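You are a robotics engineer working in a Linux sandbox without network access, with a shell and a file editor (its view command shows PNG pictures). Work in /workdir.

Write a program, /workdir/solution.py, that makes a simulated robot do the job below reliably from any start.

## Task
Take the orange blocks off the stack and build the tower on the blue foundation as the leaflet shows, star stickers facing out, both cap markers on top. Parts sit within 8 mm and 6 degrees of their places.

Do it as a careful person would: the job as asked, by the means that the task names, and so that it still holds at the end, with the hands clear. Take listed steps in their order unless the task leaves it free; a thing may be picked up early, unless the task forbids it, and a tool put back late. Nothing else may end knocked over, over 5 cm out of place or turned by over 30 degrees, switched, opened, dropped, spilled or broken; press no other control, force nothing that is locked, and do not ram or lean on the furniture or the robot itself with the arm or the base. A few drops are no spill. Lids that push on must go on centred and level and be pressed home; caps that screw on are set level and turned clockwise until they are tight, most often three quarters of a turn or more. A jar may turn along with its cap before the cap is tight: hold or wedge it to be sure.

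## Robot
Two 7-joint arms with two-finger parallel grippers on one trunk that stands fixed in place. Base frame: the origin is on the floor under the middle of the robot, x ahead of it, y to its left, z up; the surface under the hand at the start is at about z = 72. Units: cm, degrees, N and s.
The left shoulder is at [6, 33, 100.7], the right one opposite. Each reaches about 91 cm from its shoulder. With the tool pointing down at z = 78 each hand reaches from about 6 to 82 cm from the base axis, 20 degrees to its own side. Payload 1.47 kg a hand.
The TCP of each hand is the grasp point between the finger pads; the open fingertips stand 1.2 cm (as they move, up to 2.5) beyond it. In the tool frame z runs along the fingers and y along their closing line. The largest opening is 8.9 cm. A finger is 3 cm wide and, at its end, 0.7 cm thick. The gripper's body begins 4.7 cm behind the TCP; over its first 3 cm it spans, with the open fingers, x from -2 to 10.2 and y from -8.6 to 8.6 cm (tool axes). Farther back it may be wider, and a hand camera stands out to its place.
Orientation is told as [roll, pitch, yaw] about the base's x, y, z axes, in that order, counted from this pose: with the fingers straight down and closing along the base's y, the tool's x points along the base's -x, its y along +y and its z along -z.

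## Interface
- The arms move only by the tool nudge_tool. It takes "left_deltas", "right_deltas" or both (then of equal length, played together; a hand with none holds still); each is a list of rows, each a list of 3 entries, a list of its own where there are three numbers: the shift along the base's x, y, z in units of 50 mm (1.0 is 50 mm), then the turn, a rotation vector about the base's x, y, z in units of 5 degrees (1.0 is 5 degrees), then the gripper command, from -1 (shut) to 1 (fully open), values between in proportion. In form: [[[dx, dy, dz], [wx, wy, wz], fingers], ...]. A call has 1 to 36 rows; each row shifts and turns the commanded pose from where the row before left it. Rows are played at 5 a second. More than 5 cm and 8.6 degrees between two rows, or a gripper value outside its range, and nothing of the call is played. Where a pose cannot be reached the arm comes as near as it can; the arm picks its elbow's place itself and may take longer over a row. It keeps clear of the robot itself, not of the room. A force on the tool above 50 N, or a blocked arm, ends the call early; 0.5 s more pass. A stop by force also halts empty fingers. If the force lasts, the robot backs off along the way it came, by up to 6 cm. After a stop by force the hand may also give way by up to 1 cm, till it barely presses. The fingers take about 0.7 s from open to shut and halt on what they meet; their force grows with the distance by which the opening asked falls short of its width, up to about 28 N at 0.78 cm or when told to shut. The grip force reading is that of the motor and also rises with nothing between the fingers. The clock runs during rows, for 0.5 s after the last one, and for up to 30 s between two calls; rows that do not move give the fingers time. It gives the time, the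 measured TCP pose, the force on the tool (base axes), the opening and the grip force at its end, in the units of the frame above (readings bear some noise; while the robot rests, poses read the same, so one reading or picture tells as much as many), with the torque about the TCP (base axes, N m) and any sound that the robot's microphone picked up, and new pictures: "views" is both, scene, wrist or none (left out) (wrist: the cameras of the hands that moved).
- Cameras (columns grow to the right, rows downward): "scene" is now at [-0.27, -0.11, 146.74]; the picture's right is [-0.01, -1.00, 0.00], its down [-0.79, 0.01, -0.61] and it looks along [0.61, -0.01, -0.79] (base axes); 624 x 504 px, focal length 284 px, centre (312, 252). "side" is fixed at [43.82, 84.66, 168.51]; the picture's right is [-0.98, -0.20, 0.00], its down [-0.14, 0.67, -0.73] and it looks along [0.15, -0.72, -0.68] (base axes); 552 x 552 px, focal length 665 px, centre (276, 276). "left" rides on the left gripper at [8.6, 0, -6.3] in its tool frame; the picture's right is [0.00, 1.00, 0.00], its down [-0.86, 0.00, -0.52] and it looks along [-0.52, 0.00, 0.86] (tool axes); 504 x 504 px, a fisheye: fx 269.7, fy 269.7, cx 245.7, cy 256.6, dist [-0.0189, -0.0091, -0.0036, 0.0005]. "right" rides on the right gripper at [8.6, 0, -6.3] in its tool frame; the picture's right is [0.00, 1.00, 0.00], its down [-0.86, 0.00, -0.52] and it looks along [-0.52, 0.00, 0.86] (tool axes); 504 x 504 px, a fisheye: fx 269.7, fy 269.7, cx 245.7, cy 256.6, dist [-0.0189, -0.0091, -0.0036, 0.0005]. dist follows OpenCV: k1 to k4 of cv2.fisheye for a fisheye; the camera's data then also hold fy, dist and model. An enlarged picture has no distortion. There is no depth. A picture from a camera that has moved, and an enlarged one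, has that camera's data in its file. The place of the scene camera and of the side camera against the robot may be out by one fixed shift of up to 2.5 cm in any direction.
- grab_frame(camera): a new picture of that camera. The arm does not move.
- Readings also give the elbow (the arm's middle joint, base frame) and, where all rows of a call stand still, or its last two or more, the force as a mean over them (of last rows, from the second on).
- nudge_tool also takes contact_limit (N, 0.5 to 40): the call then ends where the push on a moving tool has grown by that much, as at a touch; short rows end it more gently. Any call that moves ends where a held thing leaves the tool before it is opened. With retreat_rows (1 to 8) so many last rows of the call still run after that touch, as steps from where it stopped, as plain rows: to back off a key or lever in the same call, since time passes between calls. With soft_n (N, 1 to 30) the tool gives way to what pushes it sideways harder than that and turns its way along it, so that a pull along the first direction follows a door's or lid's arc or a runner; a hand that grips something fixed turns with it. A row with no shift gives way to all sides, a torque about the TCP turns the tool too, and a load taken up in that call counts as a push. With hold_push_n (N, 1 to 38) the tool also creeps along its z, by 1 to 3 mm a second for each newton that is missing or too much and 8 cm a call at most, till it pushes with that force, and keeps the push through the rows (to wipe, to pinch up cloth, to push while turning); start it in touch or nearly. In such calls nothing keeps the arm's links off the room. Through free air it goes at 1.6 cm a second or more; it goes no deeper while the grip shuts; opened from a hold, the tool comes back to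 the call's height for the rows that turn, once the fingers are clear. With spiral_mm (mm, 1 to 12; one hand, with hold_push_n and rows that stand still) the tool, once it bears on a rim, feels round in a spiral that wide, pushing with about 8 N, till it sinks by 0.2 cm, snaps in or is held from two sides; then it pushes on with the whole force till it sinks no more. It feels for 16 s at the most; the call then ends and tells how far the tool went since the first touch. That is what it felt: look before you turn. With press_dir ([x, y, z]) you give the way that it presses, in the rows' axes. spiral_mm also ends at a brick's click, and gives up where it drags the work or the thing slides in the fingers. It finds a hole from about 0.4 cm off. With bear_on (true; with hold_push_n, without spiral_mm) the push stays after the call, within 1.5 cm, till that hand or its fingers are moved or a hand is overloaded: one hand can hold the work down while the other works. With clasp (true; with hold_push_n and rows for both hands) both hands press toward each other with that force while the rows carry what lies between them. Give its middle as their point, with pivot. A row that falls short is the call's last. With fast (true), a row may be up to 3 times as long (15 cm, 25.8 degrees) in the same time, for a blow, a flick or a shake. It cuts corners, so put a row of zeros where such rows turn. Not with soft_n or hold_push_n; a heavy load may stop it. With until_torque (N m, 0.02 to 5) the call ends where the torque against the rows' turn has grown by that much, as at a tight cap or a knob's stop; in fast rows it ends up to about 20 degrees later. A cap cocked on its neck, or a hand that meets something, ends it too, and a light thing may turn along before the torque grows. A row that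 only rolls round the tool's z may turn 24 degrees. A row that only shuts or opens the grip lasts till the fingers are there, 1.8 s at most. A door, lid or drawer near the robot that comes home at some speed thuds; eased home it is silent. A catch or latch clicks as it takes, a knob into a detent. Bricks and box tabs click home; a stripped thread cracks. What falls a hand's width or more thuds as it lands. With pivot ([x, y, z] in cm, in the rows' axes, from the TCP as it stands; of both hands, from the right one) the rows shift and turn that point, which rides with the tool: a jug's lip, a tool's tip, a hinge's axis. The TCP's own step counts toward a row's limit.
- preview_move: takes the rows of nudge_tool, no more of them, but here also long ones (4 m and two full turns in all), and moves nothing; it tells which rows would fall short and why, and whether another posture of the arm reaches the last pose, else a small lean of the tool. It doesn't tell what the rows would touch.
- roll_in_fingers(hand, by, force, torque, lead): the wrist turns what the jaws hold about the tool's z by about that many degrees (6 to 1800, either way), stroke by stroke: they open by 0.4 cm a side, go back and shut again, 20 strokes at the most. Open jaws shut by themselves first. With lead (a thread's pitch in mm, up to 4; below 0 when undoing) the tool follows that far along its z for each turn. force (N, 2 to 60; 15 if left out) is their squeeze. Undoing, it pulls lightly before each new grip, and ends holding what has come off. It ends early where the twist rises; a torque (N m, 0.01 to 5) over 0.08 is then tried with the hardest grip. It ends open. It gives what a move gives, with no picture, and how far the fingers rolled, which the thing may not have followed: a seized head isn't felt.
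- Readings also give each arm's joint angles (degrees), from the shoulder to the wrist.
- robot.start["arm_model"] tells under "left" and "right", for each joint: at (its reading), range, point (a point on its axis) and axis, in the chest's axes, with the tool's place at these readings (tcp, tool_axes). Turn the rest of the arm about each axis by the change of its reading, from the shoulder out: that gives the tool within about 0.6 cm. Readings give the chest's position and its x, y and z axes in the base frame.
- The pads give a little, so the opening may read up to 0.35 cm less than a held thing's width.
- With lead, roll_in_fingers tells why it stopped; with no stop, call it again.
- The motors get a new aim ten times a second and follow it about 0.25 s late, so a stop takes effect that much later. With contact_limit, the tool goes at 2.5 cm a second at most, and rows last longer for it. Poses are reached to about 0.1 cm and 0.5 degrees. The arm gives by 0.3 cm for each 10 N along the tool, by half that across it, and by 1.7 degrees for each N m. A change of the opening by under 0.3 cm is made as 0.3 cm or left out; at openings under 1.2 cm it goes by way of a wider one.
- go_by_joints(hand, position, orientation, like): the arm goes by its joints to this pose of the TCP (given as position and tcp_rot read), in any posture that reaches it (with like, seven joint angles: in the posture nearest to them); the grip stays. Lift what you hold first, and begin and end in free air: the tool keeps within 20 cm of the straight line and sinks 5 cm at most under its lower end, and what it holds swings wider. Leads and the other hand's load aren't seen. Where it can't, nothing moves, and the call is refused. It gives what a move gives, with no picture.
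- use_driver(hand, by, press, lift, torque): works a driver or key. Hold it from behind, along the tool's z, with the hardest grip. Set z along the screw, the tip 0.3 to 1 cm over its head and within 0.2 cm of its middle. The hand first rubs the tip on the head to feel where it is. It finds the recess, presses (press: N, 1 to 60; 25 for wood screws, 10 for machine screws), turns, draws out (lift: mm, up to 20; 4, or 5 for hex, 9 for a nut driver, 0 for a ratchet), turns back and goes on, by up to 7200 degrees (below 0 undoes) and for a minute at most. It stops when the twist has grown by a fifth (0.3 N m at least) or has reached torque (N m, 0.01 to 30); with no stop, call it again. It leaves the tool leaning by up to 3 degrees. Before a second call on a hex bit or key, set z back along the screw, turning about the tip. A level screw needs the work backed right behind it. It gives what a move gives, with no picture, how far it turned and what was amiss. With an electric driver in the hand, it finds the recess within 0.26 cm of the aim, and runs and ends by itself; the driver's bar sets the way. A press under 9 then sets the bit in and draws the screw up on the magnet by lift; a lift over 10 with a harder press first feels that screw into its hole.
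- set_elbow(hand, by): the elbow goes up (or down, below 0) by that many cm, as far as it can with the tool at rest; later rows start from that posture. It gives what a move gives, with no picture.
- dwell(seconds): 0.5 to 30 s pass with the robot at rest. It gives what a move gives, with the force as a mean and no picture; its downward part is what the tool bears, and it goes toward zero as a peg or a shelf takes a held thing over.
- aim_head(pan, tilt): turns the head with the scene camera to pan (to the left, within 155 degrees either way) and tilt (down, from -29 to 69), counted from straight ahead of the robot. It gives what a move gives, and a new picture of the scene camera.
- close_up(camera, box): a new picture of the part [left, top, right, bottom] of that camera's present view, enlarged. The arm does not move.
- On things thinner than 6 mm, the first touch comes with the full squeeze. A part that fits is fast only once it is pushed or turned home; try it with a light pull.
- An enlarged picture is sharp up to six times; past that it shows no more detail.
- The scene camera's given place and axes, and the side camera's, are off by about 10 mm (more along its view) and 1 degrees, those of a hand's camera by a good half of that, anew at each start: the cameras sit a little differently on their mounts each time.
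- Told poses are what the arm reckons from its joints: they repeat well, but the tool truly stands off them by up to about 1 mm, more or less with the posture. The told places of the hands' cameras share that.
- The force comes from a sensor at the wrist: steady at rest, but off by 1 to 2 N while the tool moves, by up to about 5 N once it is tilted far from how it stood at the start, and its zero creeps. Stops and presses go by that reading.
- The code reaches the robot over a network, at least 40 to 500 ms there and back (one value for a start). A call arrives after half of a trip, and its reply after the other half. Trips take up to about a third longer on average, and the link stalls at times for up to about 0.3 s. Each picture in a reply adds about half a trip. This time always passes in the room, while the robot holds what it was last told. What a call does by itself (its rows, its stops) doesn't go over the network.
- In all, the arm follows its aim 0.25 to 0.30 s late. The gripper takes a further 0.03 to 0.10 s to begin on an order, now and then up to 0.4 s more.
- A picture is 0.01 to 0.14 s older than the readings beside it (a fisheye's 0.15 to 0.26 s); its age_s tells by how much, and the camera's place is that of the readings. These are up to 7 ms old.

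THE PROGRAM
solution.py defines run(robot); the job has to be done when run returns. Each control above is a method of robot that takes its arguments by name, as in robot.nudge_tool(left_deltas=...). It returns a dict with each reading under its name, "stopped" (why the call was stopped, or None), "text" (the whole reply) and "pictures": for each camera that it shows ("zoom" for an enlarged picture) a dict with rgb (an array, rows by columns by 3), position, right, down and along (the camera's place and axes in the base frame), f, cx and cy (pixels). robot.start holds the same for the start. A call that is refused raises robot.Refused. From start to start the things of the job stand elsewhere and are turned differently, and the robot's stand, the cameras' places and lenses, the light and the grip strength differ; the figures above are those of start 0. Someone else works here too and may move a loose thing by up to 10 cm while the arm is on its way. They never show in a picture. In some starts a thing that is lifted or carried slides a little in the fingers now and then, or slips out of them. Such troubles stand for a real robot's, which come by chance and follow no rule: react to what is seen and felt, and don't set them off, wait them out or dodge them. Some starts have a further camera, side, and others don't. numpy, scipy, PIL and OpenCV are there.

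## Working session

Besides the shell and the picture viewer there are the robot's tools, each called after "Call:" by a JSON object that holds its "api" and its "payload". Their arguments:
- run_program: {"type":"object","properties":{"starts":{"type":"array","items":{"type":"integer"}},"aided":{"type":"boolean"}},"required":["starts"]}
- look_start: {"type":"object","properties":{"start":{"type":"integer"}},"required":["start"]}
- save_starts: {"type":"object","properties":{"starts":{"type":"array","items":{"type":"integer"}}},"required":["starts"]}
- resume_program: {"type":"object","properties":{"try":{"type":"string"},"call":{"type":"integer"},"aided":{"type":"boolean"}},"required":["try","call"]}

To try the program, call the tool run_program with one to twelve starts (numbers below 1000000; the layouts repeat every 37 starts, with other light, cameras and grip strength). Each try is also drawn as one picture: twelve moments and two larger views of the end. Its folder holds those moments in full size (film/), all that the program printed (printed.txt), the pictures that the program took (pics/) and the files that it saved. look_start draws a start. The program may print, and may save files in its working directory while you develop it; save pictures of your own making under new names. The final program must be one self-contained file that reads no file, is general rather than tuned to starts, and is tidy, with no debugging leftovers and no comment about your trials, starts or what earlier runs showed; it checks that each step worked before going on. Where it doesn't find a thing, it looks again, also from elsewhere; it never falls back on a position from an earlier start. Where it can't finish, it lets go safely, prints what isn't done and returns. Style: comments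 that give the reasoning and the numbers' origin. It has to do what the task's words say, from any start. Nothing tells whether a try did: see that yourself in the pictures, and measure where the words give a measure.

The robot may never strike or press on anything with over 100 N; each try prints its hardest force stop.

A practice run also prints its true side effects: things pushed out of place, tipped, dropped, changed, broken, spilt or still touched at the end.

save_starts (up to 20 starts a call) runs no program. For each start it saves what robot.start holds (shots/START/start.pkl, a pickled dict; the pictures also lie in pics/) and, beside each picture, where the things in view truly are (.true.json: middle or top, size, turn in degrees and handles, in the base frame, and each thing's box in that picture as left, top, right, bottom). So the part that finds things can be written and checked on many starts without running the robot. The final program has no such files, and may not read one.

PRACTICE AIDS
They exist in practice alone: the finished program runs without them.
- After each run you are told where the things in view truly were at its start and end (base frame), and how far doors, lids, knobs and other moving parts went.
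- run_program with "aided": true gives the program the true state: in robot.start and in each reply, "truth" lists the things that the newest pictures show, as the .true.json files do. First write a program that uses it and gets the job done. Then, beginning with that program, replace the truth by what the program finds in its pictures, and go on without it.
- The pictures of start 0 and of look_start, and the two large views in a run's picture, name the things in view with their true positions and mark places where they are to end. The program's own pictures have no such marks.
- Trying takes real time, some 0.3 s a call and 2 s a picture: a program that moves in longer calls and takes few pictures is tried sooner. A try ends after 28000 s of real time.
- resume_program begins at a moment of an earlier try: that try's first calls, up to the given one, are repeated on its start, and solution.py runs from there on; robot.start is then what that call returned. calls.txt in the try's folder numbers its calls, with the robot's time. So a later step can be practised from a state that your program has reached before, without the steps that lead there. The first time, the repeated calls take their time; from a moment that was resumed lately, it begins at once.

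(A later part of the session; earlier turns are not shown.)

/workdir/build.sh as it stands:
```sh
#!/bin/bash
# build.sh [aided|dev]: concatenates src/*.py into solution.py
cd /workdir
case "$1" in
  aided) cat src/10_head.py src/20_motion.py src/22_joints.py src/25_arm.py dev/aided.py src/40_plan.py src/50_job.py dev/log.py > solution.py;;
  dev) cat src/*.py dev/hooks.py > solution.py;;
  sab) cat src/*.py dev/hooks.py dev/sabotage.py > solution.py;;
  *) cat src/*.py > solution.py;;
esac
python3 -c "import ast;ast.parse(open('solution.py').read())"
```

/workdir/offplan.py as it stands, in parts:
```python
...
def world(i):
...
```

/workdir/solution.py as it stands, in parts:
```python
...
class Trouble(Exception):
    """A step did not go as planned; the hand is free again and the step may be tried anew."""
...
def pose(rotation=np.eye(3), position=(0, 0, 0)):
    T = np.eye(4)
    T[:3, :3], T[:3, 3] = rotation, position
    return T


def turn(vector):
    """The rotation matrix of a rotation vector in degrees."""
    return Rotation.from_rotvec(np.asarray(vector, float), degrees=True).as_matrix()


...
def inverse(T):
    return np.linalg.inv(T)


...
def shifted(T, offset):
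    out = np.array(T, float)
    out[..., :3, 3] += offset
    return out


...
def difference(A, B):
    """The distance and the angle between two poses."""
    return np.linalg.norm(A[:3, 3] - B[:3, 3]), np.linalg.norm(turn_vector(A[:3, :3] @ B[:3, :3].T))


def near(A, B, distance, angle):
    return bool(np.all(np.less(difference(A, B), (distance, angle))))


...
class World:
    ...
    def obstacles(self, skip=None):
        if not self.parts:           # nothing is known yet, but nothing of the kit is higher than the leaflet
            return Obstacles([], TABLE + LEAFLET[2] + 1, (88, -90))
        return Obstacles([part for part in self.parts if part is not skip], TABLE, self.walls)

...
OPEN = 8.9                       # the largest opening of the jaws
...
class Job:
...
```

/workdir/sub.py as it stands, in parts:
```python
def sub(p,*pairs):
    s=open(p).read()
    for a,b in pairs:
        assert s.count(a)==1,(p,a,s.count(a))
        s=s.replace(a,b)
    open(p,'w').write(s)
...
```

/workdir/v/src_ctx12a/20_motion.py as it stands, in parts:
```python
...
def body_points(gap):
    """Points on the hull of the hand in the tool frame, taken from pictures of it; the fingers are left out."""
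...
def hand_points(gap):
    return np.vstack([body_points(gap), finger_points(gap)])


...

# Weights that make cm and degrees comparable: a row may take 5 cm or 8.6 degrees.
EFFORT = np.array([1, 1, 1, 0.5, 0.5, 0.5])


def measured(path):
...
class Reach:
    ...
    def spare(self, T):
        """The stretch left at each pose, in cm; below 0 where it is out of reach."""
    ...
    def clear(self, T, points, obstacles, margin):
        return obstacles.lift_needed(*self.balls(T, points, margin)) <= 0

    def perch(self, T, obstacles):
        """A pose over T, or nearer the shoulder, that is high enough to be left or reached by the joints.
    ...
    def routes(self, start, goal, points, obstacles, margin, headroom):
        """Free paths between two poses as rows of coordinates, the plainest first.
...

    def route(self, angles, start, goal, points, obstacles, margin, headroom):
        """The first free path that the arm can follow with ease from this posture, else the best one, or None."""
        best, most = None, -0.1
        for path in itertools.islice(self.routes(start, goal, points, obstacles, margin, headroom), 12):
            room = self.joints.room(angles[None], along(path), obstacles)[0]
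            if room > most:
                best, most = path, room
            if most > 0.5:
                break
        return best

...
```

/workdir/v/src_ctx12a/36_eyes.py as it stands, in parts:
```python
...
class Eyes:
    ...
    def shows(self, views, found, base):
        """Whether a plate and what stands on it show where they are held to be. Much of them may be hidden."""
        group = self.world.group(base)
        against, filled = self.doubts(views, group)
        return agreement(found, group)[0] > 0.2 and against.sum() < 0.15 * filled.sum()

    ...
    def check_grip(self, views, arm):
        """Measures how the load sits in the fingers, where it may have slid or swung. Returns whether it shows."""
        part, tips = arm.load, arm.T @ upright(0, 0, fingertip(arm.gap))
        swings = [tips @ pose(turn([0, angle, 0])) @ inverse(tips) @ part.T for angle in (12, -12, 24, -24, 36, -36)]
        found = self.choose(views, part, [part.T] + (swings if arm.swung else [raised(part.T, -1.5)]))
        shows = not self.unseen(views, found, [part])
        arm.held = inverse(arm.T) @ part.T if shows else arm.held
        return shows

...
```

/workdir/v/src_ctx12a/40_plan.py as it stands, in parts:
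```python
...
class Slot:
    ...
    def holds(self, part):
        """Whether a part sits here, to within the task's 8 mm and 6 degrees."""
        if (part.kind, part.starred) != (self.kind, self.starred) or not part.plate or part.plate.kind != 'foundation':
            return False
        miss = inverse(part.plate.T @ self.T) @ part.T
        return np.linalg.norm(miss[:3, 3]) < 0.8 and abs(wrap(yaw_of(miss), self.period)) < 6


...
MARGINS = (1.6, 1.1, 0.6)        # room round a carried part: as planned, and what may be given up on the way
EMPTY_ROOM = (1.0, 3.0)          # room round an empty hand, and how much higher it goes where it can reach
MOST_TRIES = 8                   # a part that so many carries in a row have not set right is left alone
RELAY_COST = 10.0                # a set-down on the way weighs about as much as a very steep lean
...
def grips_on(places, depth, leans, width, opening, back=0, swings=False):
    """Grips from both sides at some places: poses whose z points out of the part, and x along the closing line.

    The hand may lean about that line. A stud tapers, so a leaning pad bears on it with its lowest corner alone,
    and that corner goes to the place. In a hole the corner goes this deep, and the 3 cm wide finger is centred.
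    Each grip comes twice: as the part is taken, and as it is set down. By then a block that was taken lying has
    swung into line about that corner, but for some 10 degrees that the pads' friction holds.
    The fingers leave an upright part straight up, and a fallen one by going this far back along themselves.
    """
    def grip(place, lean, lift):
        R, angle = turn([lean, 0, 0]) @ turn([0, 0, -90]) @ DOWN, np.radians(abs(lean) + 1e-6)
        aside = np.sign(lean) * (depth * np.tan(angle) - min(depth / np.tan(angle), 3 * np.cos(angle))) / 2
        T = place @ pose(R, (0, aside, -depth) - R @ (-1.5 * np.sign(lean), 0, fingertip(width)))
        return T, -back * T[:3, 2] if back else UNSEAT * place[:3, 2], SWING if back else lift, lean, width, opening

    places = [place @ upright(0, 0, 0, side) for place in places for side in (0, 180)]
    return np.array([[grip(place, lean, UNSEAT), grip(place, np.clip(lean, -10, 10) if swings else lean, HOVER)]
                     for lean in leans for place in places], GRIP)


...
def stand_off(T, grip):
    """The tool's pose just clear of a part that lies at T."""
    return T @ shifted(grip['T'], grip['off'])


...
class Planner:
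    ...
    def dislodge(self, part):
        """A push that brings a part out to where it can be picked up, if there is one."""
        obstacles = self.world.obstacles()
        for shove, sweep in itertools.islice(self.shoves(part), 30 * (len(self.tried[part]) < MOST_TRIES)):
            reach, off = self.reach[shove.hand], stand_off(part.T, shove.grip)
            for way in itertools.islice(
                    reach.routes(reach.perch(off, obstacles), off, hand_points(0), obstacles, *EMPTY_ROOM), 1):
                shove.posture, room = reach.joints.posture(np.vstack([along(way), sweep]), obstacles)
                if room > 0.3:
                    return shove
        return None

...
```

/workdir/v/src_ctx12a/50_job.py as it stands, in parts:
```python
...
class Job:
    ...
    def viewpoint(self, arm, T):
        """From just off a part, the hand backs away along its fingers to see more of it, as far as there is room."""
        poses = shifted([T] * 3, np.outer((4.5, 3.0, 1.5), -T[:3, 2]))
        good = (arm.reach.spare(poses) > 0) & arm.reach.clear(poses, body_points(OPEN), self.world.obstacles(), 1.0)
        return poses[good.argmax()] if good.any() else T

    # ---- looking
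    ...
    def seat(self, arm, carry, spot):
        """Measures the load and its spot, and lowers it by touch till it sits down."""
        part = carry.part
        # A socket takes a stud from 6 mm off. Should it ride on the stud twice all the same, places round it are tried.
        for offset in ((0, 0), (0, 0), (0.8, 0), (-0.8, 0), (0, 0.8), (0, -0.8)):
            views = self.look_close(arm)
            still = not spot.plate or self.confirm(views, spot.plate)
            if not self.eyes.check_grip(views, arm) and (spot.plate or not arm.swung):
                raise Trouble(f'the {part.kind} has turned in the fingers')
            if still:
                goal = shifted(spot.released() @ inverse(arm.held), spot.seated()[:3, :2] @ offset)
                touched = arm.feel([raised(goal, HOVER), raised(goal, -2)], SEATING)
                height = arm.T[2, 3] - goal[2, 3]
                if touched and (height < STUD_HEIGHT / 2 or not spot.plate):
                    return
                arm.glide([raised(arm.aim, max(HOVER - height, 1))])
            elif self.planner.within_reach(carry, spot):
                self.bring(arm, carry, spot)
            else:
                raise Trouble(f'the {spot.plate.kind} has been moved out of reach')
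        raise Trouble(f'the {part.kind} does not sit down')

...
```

Call:
{"api": "run_program", "payload": {"starts": [456,457,458], "aided": true}}

```text
start 456: the program ran to its end; ended at 116 s after 70 calls; force stops 0; side effects: none; picture: runs/028_start456/film.png
truly, at the start (base frame, cm): foundation plate middle [67.8, -5.1, 74.8], turned 175.0 degrees; practice block middle [52.6, 30.5, 91.5], turned -84.0 degrees; practice block middle [73.1, 32.5, 91.5], turned -84.0 degrees; practice block middle [51.5, 40.7, 91.5], turned -84.0 degrees; practice block middle [72.1, 42.8, 91.5], turned -84.0 degrees; practice block middle [52.6, 30.5, 81.3], turned -84.0 degrees; practice block middle [73.1, 32.5, 81.3], turned -84.0 degrees; practice block middle [51.5, 40.7, 81.3], turned -84.0 degrees; starred practice block middle [53.6, 20.2, 81.3], turned -84.0 degrees; starred practice block middle [74.1, 22.3, 81.3], turned -84.0 degrees; cap marker middle [46.9, -30.4, 76.7], turned -137.0 degrees; cap marker middle [60.9, -36.7, 76.7], turned 89.0 degrees
truly, at the end (base frame, cm): foundation plate middle [67.8, -5.1, 74.8], turned 175.0 degrees; practice block middle [26.8, -15.6, 77.0], turned 40.0 degrees; practice block middle [73.1, 32.5, 91.5], turned -84.0 degrees; practice block middle [51.4, 41.2, 91.5], turned -85.0 degrees; practice block middle [72.1, 42.8, 91.5], turned -84.0 degrees; practice block middle [52.6, 30.5, 81.3], turned -84.0 degrees; practice block middle [73.1, 32.5, 81.3], turned -84.0 degrees; practice block middle [51.5, 41.0, 81.3], turned -85.0 degrees; starred practice block middle [53.6, 20.3, 81.3], turned -84.0 degrees; starred practice block middle [74.1, 22.3, 81.3], turned -84.0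 degrees; cap marker middle [46.9, -30.4, 76.7], turned -137.0 degrees; cap marker middle [60.9, -36.7, 76.7], turned 89.0 degrees
Stopping, as a block slipped out of the left hand.
Not done: step 2, block 1; step 2, block 2; step 2, block 3; step 2, block 4; step 3, block 1; step 3, block 2; step 4, block 1; step 4, block 2; step 5, back s
done t 116 real 219 looks 23
verdict [28.55, 36.57, 38.05, 40.23, 31.76, 33.8, 34.18, 43.86, 30.8, 39.01, 48.43, 44.05] [False, False]

start 457: the program ran to its end; ended at 120 s after 64 calls; force stops 0; side effects: none; picture: runs/028_start457/film.png
truly, at the start (base frame, cm): foundation plate middle [45.5, -31.9, 74.8], turned 84.0 degrees; practice block middle [53.1, 22.1, 91.5], turned -89.0 degrees; practice block middle [73.8, 22.4, 91.5], turned -89.0 degrees; practice block middle [53.0, 32.4, 91.5], turned -89.0 degrees; practice block middle [73.6, 32.7, 91.5], turned -89.0 degrees; practice block middle [53.1, 22.1, 81.3], turned -89.0 degrees; practice block middle [73.8, 22.4, 81.3], turned -89.0 degrees; practice block middle [53.0, 32.4, 81.3], turned -89.0 degrees; starred practice block middle [53.3, 11.8, 81.3], turned -89.0 degrees; starred practice block middle [73.9, 12.1, 81.3], turned -89.0 degrees; cap marker middle [49.2, -66.0, 76.7], turned 126.0 degrees; cap marker middle [79.3, -28.2, 76.7], turned -23.0 degrees
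truly, at the end (base frame, cm): foundation plate middle [45.5, -31.9, 74.8], turned 84.0 degrees; practice block middle [51.5, 16.5, 91.9], turned 90.0 degrees; practice block middle [73.8, 22.4, 91.5], turned -89.0 degrees; practice block middle [53.3, 32.5, 91.5], turned -90.0 degrees; practice block middle [73.7, 32.7, 91.5], turned -89.0 degrees; practice block middle [53.1, 22.3, 81.3], turned -90.0 degrees; practice block middle [73.8, 22.4, 81.3], turned -89.0 degrees; practice block middle [53.1, 32.7, 81.3], turned -90.0 degrees; practice block middle [73.6, 32.7, 81.3], turned -89.0 degrees; starred practice block middle [53.3, 11.5, 81.3], turned -89.0 degrees; starred practice block middle [73.9, 12.1, 81.3], turned -89.0 degrees; cap marker middle [49.2, -66.0, 76.7], turned 126.0 degrees; cap marker middle [79.3, -28.2, 76.7], turned -23.0 degrees
Stopping, as a block slipped out of the left hand.
Not done: step 2, block 1; step 2, block 2; step 2, block 3; step 2, block 4; step 3, block 1; step 3, block 2; step 4, block 1; step 4, block 2; step 5, back s
done t 119 real 217 looks 21
verdict [34.95, 44.88, 54.94, 65.08, 38.7, 59.22, 38.94, 59.37, 48.54, 49.22, 43.84, 45.69] [False, False]

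start 458: the program ran to its end; ended at 124 s after 63 calls; force stops 0; side effects: tower block0 is still touched; picture: runs/028_start458/film.png
truly, at the start (base frame, cm): foundation plate middle [69.8, -13.3, 74.8], turned -163.0 degrees; practice block middle [46.6, 34.0, 91.5], turned -91.0 degrees; practice block middle [67.2, 33.6, 91.5], turned -91.0 degrees; practice block middle [46.8, 44.3, 91.5], turned -91.0 degrees; practice block middle [67.4, 43.9, 91.5], turned -91.0 degrees; practice block middle [46.6, 34.0, 81.3], turned -91.0 degrees; practice block middle [67.2, 33.6, 81.3], turned -91.0 degrees; practice block middle [46.8, 44.3, 81.3], turned -91.0 degrees; practice block middle [67.4, 43.9, 81.3], turned -91.0 degrees; starred practice block middle [46.4, 23.7, 81.3], turned -91.0 degrees; starred practice block middle [67.0, 23.3, 81.3], turned -91.0 degrees; cap marker middle [41.3, -46.1, 76.7], turned -4.0 degrees; cap marker middle [65.6, -49.0, 76.7], turned -28.0 degrees
truly, at the end (base frame, cm): foundation plate middle [69.8, -13.3, 74.8], turned -163.0 degrees; practice block middle [18.9, 14.8, 78.7], turned -179.0 degrees; practice block middle [67.2, 33.6, 91.5], turned -91.0 degrees; practice block middle [46.8, 44.3, 91.5], turned -91.0 degrees; practice block middle [67.4, 43.9, 91.5], turned -91.0 degrees; practice block middle [46.7, 34.0, 81.3], turned -91.0 degrees; practice block middle [67.2, 33.6, 81.3], turned -91.0 degrees; practice block middle [46.8, 44.3, 81.3], turned -91.0 degrees; practice block middle [67.4, 43.9, 81.3], turned -91.0 degrees; starred practice block middle [46.4, 23.7, 81.3], turned -91.0 degrees; starred practice block middle [67.0, 23.3, 81.3], turned -91.0 degrees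; cap marker middle [41.3, -46.1, 76.7], turned -4.0 degrees; cap marker middle [65.6, -49.0, 76.7], turned -28.0 degrees
Stopping, as a block slipped out of the right hand.
Not done: step 2, block 1; step 2, block 2; step 2, block 3; step 2, block 4; step 3, block 1; step 3, block 2; step 4, block 1; step 4, block 2; step 5, back s
done t 123 real 225 looks 21
verdict [45.81, 46.01, 48.46, 48.74, 50.77, 55.14, 40.47, 45.83, 46.49, 37.73, 47.79, 51.62] [False, False]
```

```bash
cd /workdir && for s in 456 457 458; do echo == $s; grep -E "EXP|Stop|Error" runs/028_start$s/out.txt; done; cat /tmp/m/out.txt | awk '{print $1,$3,$4}' | tr '\n' ';'
```

```text
== 456
EXP lifted gap 5.27 gf 27.7 tilt 0 rel [-0.03 -5.05  6.26] d 6.55 F [0.0, -1.2, -1.5] Tq [0.18, -0.1, 0.01]
EXP leaned gap 5.27 gf 28.0 tilt 50 rel [-0.1  -5.06  6.34] d 6.6 F [0.3, 1.2, -2.0] Tq [-0.02, -0.1, -0.08]
EXP ease 0.5 gap 5.27 gf 17.4 tilt 50 rel [-0.1  -5.09  6.3 ] d 6.6 F [-0.2, 0.7, -2.0] Tq [0.02, -0.15, -0.01]
EXP    shut gap 5.27 gf 27.1 tilt 50 rel [-0.04 -5.1   6.36] d 6.65 F [0.1, 0.7, -2.3] Tq [-0.01, -0.13, -0.03]
EXP ease 0.4 gap 5.27 gf 14.5 tilt 50 rel [-0.08 -5.11  6.32] d 6.63 F [-0.3, 0.6, -2.0] Tq [0.04, -0.16, 0.0]
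EXP    shut gap 5.27 gf 27.1 tilt 50 rel [-0.03 -5.11  6.33] d 6.64 F [-0.3, 0.6, -2.3] Tq [-0.01, -0.16, -0.01]
EXP ease 0.3 gap 5.27 gf 9.4 tilt 50 rel [-0.04 -5.02  6.34] d 6.57 F [0.0, 0.6, -2.3] Tq [-0.01, -0.14, -0.04]
EXP    shut gap 5.27 gf 27.1 tilt 50 rel [-0.1  -5.04  6.28] d 6.55 F [0.1, 1.0, -2.2] Tq [-0.02, -0.12, -0.04]
EXP ease 0.2 gap 5.27 gf 6.5 tilt 50 rel [-0.06 -5.04  6.32] d 6.57 F [0.2, 0.8, -2.1] Tq [0.01, -0.09, -0.06]
EXP    shut gap 5.27 gf 27.0 tilt 50 rel [-0.07 -5.04  6.31] d 6.56 F [-0.3, 0.9, -2.2] Tq [-0.03, -0.15, 0.01]
EXP ease 0.1 gap 5.12 gf 0.0 tilt 0 rel [25.92  2.66  6.58] d 26.44 F [-0.1, 0.9, 0.0] Tq [-0.09, -0.04, -0.04]
Stopping, as a block slipped out of the left hand.
== 457
EXP lifted gap 5.28 gf 27.9 tilt 0 rel [0.24 5.14 6.38] d 6.7 F [-0.2, -0.1, -2.2] Tq [0.01, 0.06, 0.0]
EXP leaned gap 5.28 gf 28.0 tilt 50 rel [0.27 5.1  6.36] d 6.65 F [-0.8, 0.2, -2.1] Tq [0.02, 0.02, 0.11]
EXP ease 0.5 gap 5.28 gf 17.6 tilt 50 rel [0.27 5.09 6.29] d 6.6 F [-0.8, 0.4, -1.7] Tq [0.05, 0.02, 0.1]
EXP    shut gap 5.28 gf 27.7 tilt 50 rel [0.28 5.09 6.31] d 6.61 F [-0.8, 0.2, -1.9] Tq [0.05, 0.02, 0.09]
EXP ease 0.4 gap 5.28 gf 11.5 tilt 50 rel [0.25 5.07 6.37] d 6.63 F [-0.9, 0.2, -1.8] Tq [0.06, 0.01, 0.11]
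EXP    shut gap 5.28 gf 27.2 tilt 50 rel [0.24 5.06 6.36] d 6.62 F [-1.3, 0.2, -1.8] Tq [0.05, -0.03, 0.15]
EXP ease 0.3 gap 5.28 gf 8.5 tilt 50 rel [0.25 5.05 6.37] d 6.62 F [-1.1, 0.3, -2.1] Tq [0.02, -0.01, 0.13]
EXP    shut gap 5.28 gf 27.3 tilt 50 rel [0.28 5.09 6.33] d 6.62 F [-1.0, 0.3, -1.9] Tq [0.02, 0.01, 0.13]
EXP ease 0.2 gap 5.04 gf 0.0 tilt 34 rel [10.12  4.26  7.67] d 12.31 F [-1.0, 0.4, 0.0] Tq [-0.06, -0.08, 0.12]
Stopping, as a block slipped out of the left hand.
== 458
EXP lifted gap 5.28 gf 27.9 tilt 0 rel [-4.09  5.07  5.35] d 7.29 F [0.3, 0.0, -2.0] Tq [0.02, 0.14, -0.01]
EXP leaned gap 5.28 gf 27.9 tilt 49 rel [-4.19  5.11  5.34] d 7.36 F [0.2, -0.1, -1.5] Tq [-0.14, 0.11, -0.01]
EXP ease 0.5 gap 5.28 gf 13.6 tilt 11 rel [-5.77  5.04  2.93] d 7.71 F [0.0, 0.2, -1.9] Tq [-0.03, 0.11, -0.05]
EXP    shut gap 5.28 gf 26.8 tilt 10 rel [-5.81  5.01  2.95] d 7.72 F [0.4, 0.0, -1.8] Tq [-0.05, 0.12, 0.01]
EXP ease 0.4 gap 5.28 gf 12.1 tilt 10 rel [-5.83  5.02  2.95] d 7.74 F [0.2, -0.2, -1.9] Tq [-0.03, 0.12, -0.03]
EXP    shut gap 5.28 gf 27.0 tilt 10 rel [-5.85  5.02  2.96] d 7.76 F [0.4, -0.1, -1.7] Tq [-0.05, 0.12, 0.01]
EXP ease 0.3 gap 5.28 gf 7.0 tilt 7 rel [-6.    5.05  2.64] d 7.86 F [0.4, 0.0, -1.9] Tq [-0.02, 0.11, 0.02]
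EXP    shut gap 5.28 gf 26.7 tilt 7 rel [-5.88  5.03  2.65] d 7.76 F [0.2, 0.2, -2.0] Tq [-0.03, 0.11, 0.0]
EXP back gap 5.28 gf 26.5 tilt 43 rel [-5.89  5.02  2.71] d 7.76 F [-0.1, 0.0, -1.7] Tq [0.04, 0.09, -0.04]
Stopping, as a block slipped out of the right hand.
0 tower stands;1 tower stands;2 tower stands;3 tower stands;4 tower stands;5 tower stands;6 tower stands;7 tower stands;8 tower stands;9 tower stands;10 tower stands;11 tower stands;12 tower stands;13 tower stands;14 tower stands;15 tower stands;16 tower stands;17 tower stands;18 tower stands;19 tower stands;20 tower stands;21 tower stands;22 tower stands;23 tower stands;24 tower stands;25 tower stands;26 tower stands;27 tower stands;28 tower stands;29 tower stands;30 tower stands;31 tower stands;32 tower stands;33 tower stands;34 tower stands;35 tower stands;36 tower stands;
```

```bash
cd /workdir && cat > /tmp/e1.py <<'EOF'
import sys; sys.path.insert(0,'/workdir')
from sub import sub
sub('src/36_eyes.py',
("""        swings = [tips @ pose(turn([0, angle, 0])) @ inverse(tips) @ part.T for angle in (12, -12, 24, -24, 36, -36)]
""","""        swings = [tips @ pose(turn([0, angle, 0])) @ inverse(tips) @ part.T for angle in range(-72, 73, 12) if angle]
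"""))
sub('src/50_job.py',
("""                raise Trouble(f'the {part.kind} has turned in the fingers')
            if still:
""","""                raise Trouble(f'the {part.kind} has turned in the fingers')
            if arm.swung and not near(inverse(arm.held), carry.hold['T'], 5, 15):
                carry.hold['T'], still = inverse(arm.held), False         # the hand must lean more than was planned
            if still:
"""),
("""                raise Trouble(f'the {spot.plate.kind} has been moved out of reach')
""","""                raise Trouble(f'the place for the {part.kind} is now out of reach')
"""),
("""        poses = shifted([T] * 3, np.outer((4.5, 3.0, 1.5), -T[:3, 2]))
        good = (arm.reach.spare(poses) > 0) & arm.reach.clear(poses, body_points(OPEN), self.world.obstacles(), 1.0)
        return poses[good.argmax()] if good.any() else T
""","""        reach, obstacles = arm.reach, self.world.obstacles()
        poses = shifted([T] * 3, np.outer((4.5, 3.0, 1.5), -T[:3, 2]))
        good = (reach.spare(poses) > 0) & reach.clear(poses, body_points(OPEN), obstacles, 1.0)
        return next((P for P in poses[good] if reach.way_down(P, arm.opening, obstacles) is not None), T)
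"""))
sub('src/20_motion.py',
("""    def route(self, angles, start""","""    def way_down(self, goal, opening, obstacles):
        \"\"\"The plainest free path of an empty hand from its perch to a pose, or None.\"\"\"
        return next(self.routes(self.perch(goal, obstacles), goal, hand_points(opening), obstacles, *EMPTY_ROOM), None)

    def route(self, angles, start"""),
("""# Weights that make cm and degrees comparable: a row may take 5 cm or 8.6 degrees.
EFFORT = np.array([1, 1, 1, 0.5, 0.5, 0.5])
""","""# Weights that make cm and degrees comparable: a row may take 5 cm or 8.6 degrees.
EFFORT = np.array([1, 1, 1, 0.5, 0.5, 0.5])
EMPTY_ROOM = (1.0, 3.0)          # room round an empty hand, and how much higher it goes where it can reach
"""))
sub('src/40_plan.py',
("""EMPTY_ROOM = (1.0, 3.0)          # room round an empty hand, and how much higher it goes where it can reach
""",""),
("""            reach, off = self.reach[shove.hand], stand_off(part.T, shove.grip)
            for way in itertools.islice(
                    reach.routes(reach.perch(off, obstacles), off, hand_points(0), obstacles, *EMPTY_ROOM), 1):
                shove.posture""","""            reach = self.reach[shove.hand]
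            way = reach.way_down(stand_off(part.T, shove.grip), 0, obstacles)
            if way is not None:
                shove.posture"""),
("""    Each grip comes twice: as the part is taken, and as it is set down. By then a block that was taken lying has
    swung into line about that corner, but for some 10 degrees that the pads' friction holds.
""","""    Each grip comes twice: as the part is taken, and as it is set down. By then a block that was taken lying will
    have swung about that corner to within 10 degrees, unless the pads' friction holds it, which a look then shows.
"""))
EOF
python3 /tmp/e1.py && ./build.sh && awk 'length>120' solution.py; cat mock0.py
```

```text
"""kinematic flow test of src/ with fake eyes"""
import pickle,sys,io,glob,types,contextlib as cl
for f in sorted(glob.glob('/workdir/src/*.py')): exec(compile(open(f).read(),f,'exec'))
src=open('/workdir/offplan.py').read(); exec(src[src.index('from truth'):src.index('def tag')])
class Refused(Exception): pass
class Robot:
    Refused=Refused
    def __init__(s,i):
        s.start=pickle.load(open(f'/workdir/shots/{i}/start.pkl','rb')); s.r=dict(s.start); s.t=0; s.i=i; s.width=5.3; s.J={h:Joints(s.start,h) for h in HANDS}; s.calls=0; s.looks=0
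        s.q={h:np.array(s.start[h+'_joint angles'],float) for h in HANDS}; s.aim={h:s.J[h].forward(s.q[h])[0] for h in HANDS}
    def out(s,h):
        s.calls+=1
        T=s.J[h].forward(s.q[h])[0]; s.r[h+'_position']=T[:3,3]; s.r[h+'_tcp_rot']=Rotation.from_matrix(T[:3,:3]@DOWN).as_euler('xyz',degrees=True); s.r[h+'_joint angles']=s.q[h]; s.r['stopped']=None; return s.r
    def go_by_joints(s,hand,position,orientation,like):
        s.t+=abs(s.q[hand]-like).max()/50+1; s.q[hand]=np.array(like); s.aim[hand]=s.J[hand].forward(s.q[hand])[0]; return s.out(hand)
    def nudge_tool(s,contact_limit=None,**k):
        for key,rows in k.items():
            h=key.split('_')[0]; assert 1<=len(rows)<=36; J=s.J[h]; stop=contact_limit==5
            for d,w,g in rows[:-2] if stop else rows:
                assert np.linalg.norm(d)<=1 and np.linalg.norm(w)*5<=8.6,(d,w)
                for _ in range(2):
                    A=s.aim[h]; s.aim[h]=pose(turn(2.5*np.array(w))@A[:3,:3],A[:3,3]+2.5*np.array(d))
                    for _ in range(2): s.q[h]=np.clip(J.toward(s.q[h][None],s.aim[h])[0],*J.range.T)
            s.t+=len(rows)*.2+.6; s.r[h+'_finger_gap']=max(4.45*(g+1),s.width if g==-1 else 0)
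        r=s.out(h); r['stopped']='touch' if stop else None; return r
class Eyes:
    calibrated=False
    def __init__(s,robot,w,arms): s.robot,s.w=robot,w
    def look(s,arm): s.robot.looks+=1; return types.SimpleNamespace(slack=1)
    def discover(s,p): vars(s.w).update(vars(world(s.robot.i))); s.calibrated=True; return []
    def confirm(s,views,part):
        if part.kind in GRIPS: s.robot.width=0.8 if part.kind=='cap' else 5.3
        return True
    def check_grip(s,*a): return True
    def review(s,*a): return []
if __name__=='__main__':
  for i in [int(a) for a in sys.argv[1:]] or range(37):
    o=io.StringIO(); R=Robot(i)
    with cl.redirect_stdout(o): run(R)
    print(i,o.getvalue().split('\n')[:-1],'t',round(R.t),'calls',R.calls,'looks',R.looks,flush=True)
```

```bash
cd /workdir && cat > /tmp/m/vp.py <<'EOF'
import sys; sys.path.insert(0,'/workdir')
src=open('/workdir/mock0.py').read().replace("if __name__=='__main__':","""
_vp=Job.viewpoint; DIFF=[]
def _vp2(s,arm,T):
    poses=shifted([T]*3,np.outer((4.5,3.0,1.5),-T[:3,2]))
    good=(arm.reach.spare(poses)>0)&arm.reach.clear(poses,body_points(OPEN),s.world.obstacles(),1.0)
    old=poses[good.argmax()] if good.any() else T; new=_vp(s,arm,T)
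    if not near(old,new,.01,.1): print('DIFF',round(difference(old,T)[0],1),round(difference(new,T)[0],1))
    return new
Job.viewpoint=_vp2
if 1:""")
exec(src)
EOF
(OMP_NUM_THREADS=1 nice -n 10 python3 /tmp/m/vp.py > /tmp/m/out2.txt 2>&1 &) ; sleep 200; cat /tmp/m/out2.txt; sed -n '/sabotage: /,$p' runs/024_start432/solution.py
```

```text
0 ['The tower stands as the leaflet shows.'] t 576 calls 219 looks 132
1 ['The tower stands as the leaflet shows.'] t 575 calls 217 looks 132
2 ['The tower stands as the leaflet shows.'] t 571 calls 217 looks 132
3 ['The tower stands as the leaflet shows.'] t 585 calls 220 looks 132
4 ['The tower stands as the leaflet shows.'] t 564 calls 217 looks 132
5 ['The tower stands as the leaflet shows.'] t 575 calls 217 looks 132
6 ['The tower stands as the leaflet shows.'] t 566 calls 215 looks 132
7 ['The tower stands as the leaflet shows.'] t 576 calls 216 looks 132
8 ['The tower stands as the leaflet shows.'] t 556 calls 215 looks 132
# ---- sabotage: lets go of some loads early on their way
_bring=Job.bring
class _S: rng=None; done=set()
def _bring2(s,arm,carry,spot):
    if _S.rng is None: _S.rng=np.random.default_rng(int(abs(s.world.foundation.T[0,3])*1000))
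    kind=carry.part.kind
    if spot.slot and carry.part not in _S.done:
        _S.done.add(carry.part)
        if _S.rng.uniform()<0.4:
            hover,hull,obstacles=s.planner.errand(carry,arm.held,spot)
            path=arm.reach.route(arm.angles,arm.aim,hover,hull,obstacles,1.6,1.5)
            if path is not None:
                length,at=measured(path); d=min(_S.rng.uniform(3,22),.6*length)
                arm.follow(at(np.linspace(0,d,40)),STEADY)
                print(f'SABOTAGE {kind} at',carry.part.T[:3,3].round(1),f'after {d:.0f}'); arm.load=None; arm.jaws(carry.hold['opening'])
                raise Trouble('sabotage')
    return _bring(s,arm,carry,spot)
Job.bring=_bring2
```

```bash
cd /workdir && cp dev/sabotage.py dev/sabotage_gap.py && (echo; sed -n '/sabotage: /,$p' runs/024_start432/solution.py) > dev/sabotage.py && ./build.sh sab && tail -5 solution.py
sleep 420; cat /tmp/m/out2.txt | cut -c1-150 | tail -30
```

```text
                arm.follow(at(np.linspace(0,d,40)),STEADY)
                print(f'SABOTAGE {kind} at',carry.part.T[:3,3].round(1),f'after {d:.0f}'); arm.load=None; arm.jaws(carry.hold['opening'])
                raise Trouble('sabotage')
    return _bring(s,arm,carry,spot)
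Job.bring=_bring2
0 ['The tower stands as the leaflet shows.'] t 576 calls 219 looks 132
1 ['The tower stands as the leaflet shows.'] t 575 calls 217 looks 132
2 ['The tower stands as the leaflet shows.'] t 571 calls 217 looks 132
3 ['The tower stands as the leaflet shows.'] t 585 calls 220 looks 132
4 ['The tower stands as the leaflet shows.'] t 564 calls 217 looks 132
5 ['The tower stands as the leaflet shows.'] t 575 calls 217 looks 132
6 ['The tower stands as the leaflet shows.'] t 566 calls 215 looks 132
7 ['The tower stands as the leaflet shows.'] t 576 calls 216 looks 132
8 ['The tower stands as the leaflet shows.'] t 556 calls 215 looks 132
9 ['The tower stands as the leaflet shows.'] t 569 calls 212 looks 132
10 ['The tower stands as the leaflet shows.'] t 574 calls 219 looks 132
11 ['The tower stands as the leaflet shows.'] t 563 calls 215 looks 132
12 ['The tower stands as the leaflet shows.'] t 603 calls 228 looks 138
13 ['The tower stands as the leaflet shows.'] t 610 calls 229 looks 138
14 ['The tower stands as the leaflet shows.'] t 576 calls 220 looks 132
15 ['The tower stands as the leaflet shows.'] t 631 calls 246 looks 144
16 ['The tower stands as the leaflet shows.'] t 555 calls 216 looks 132
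17 ['The tower stands as the leaflet shows.'] t 557 calls 213 looks 132
18 ['The tower stands as the leaflet shows.'] t 567 calls 215 looks 132
19 ['The tower stands as the leaflet shows.'] t 556 calls 215 looks 132
20 ['The tower stands as the leaflet shows.'] t 577 calls 215 looks 132
21 ['The tower stands as the leaflet shows.'] t 583 calls 220 looks 132
22 ['The tower stands as the leaflet shows.'] t 577 calls 216 looks 132
23 ['The tower stands as the leaflet shows.'] t 564 calls 212 looks 132
24 ['The tower stands as the leaflet shows.'] t 574 calls 218 looks 132
25 ['The tower stands as the leaflet shows.'] t 626 calls 239 looks 138
26 ['The tower stands as the leaflet shows.'] t 569 calls 215 looks 132
27 ['The tower stands as the leaflet shows.'] t 577 calls 215 looks 132
28 ['The tower stands as the leaflet shows.'] t 584 calls 219 looks 132
29 ['The tower stands as the leaflet shows.'] t 564 calls 212 looks 132
```

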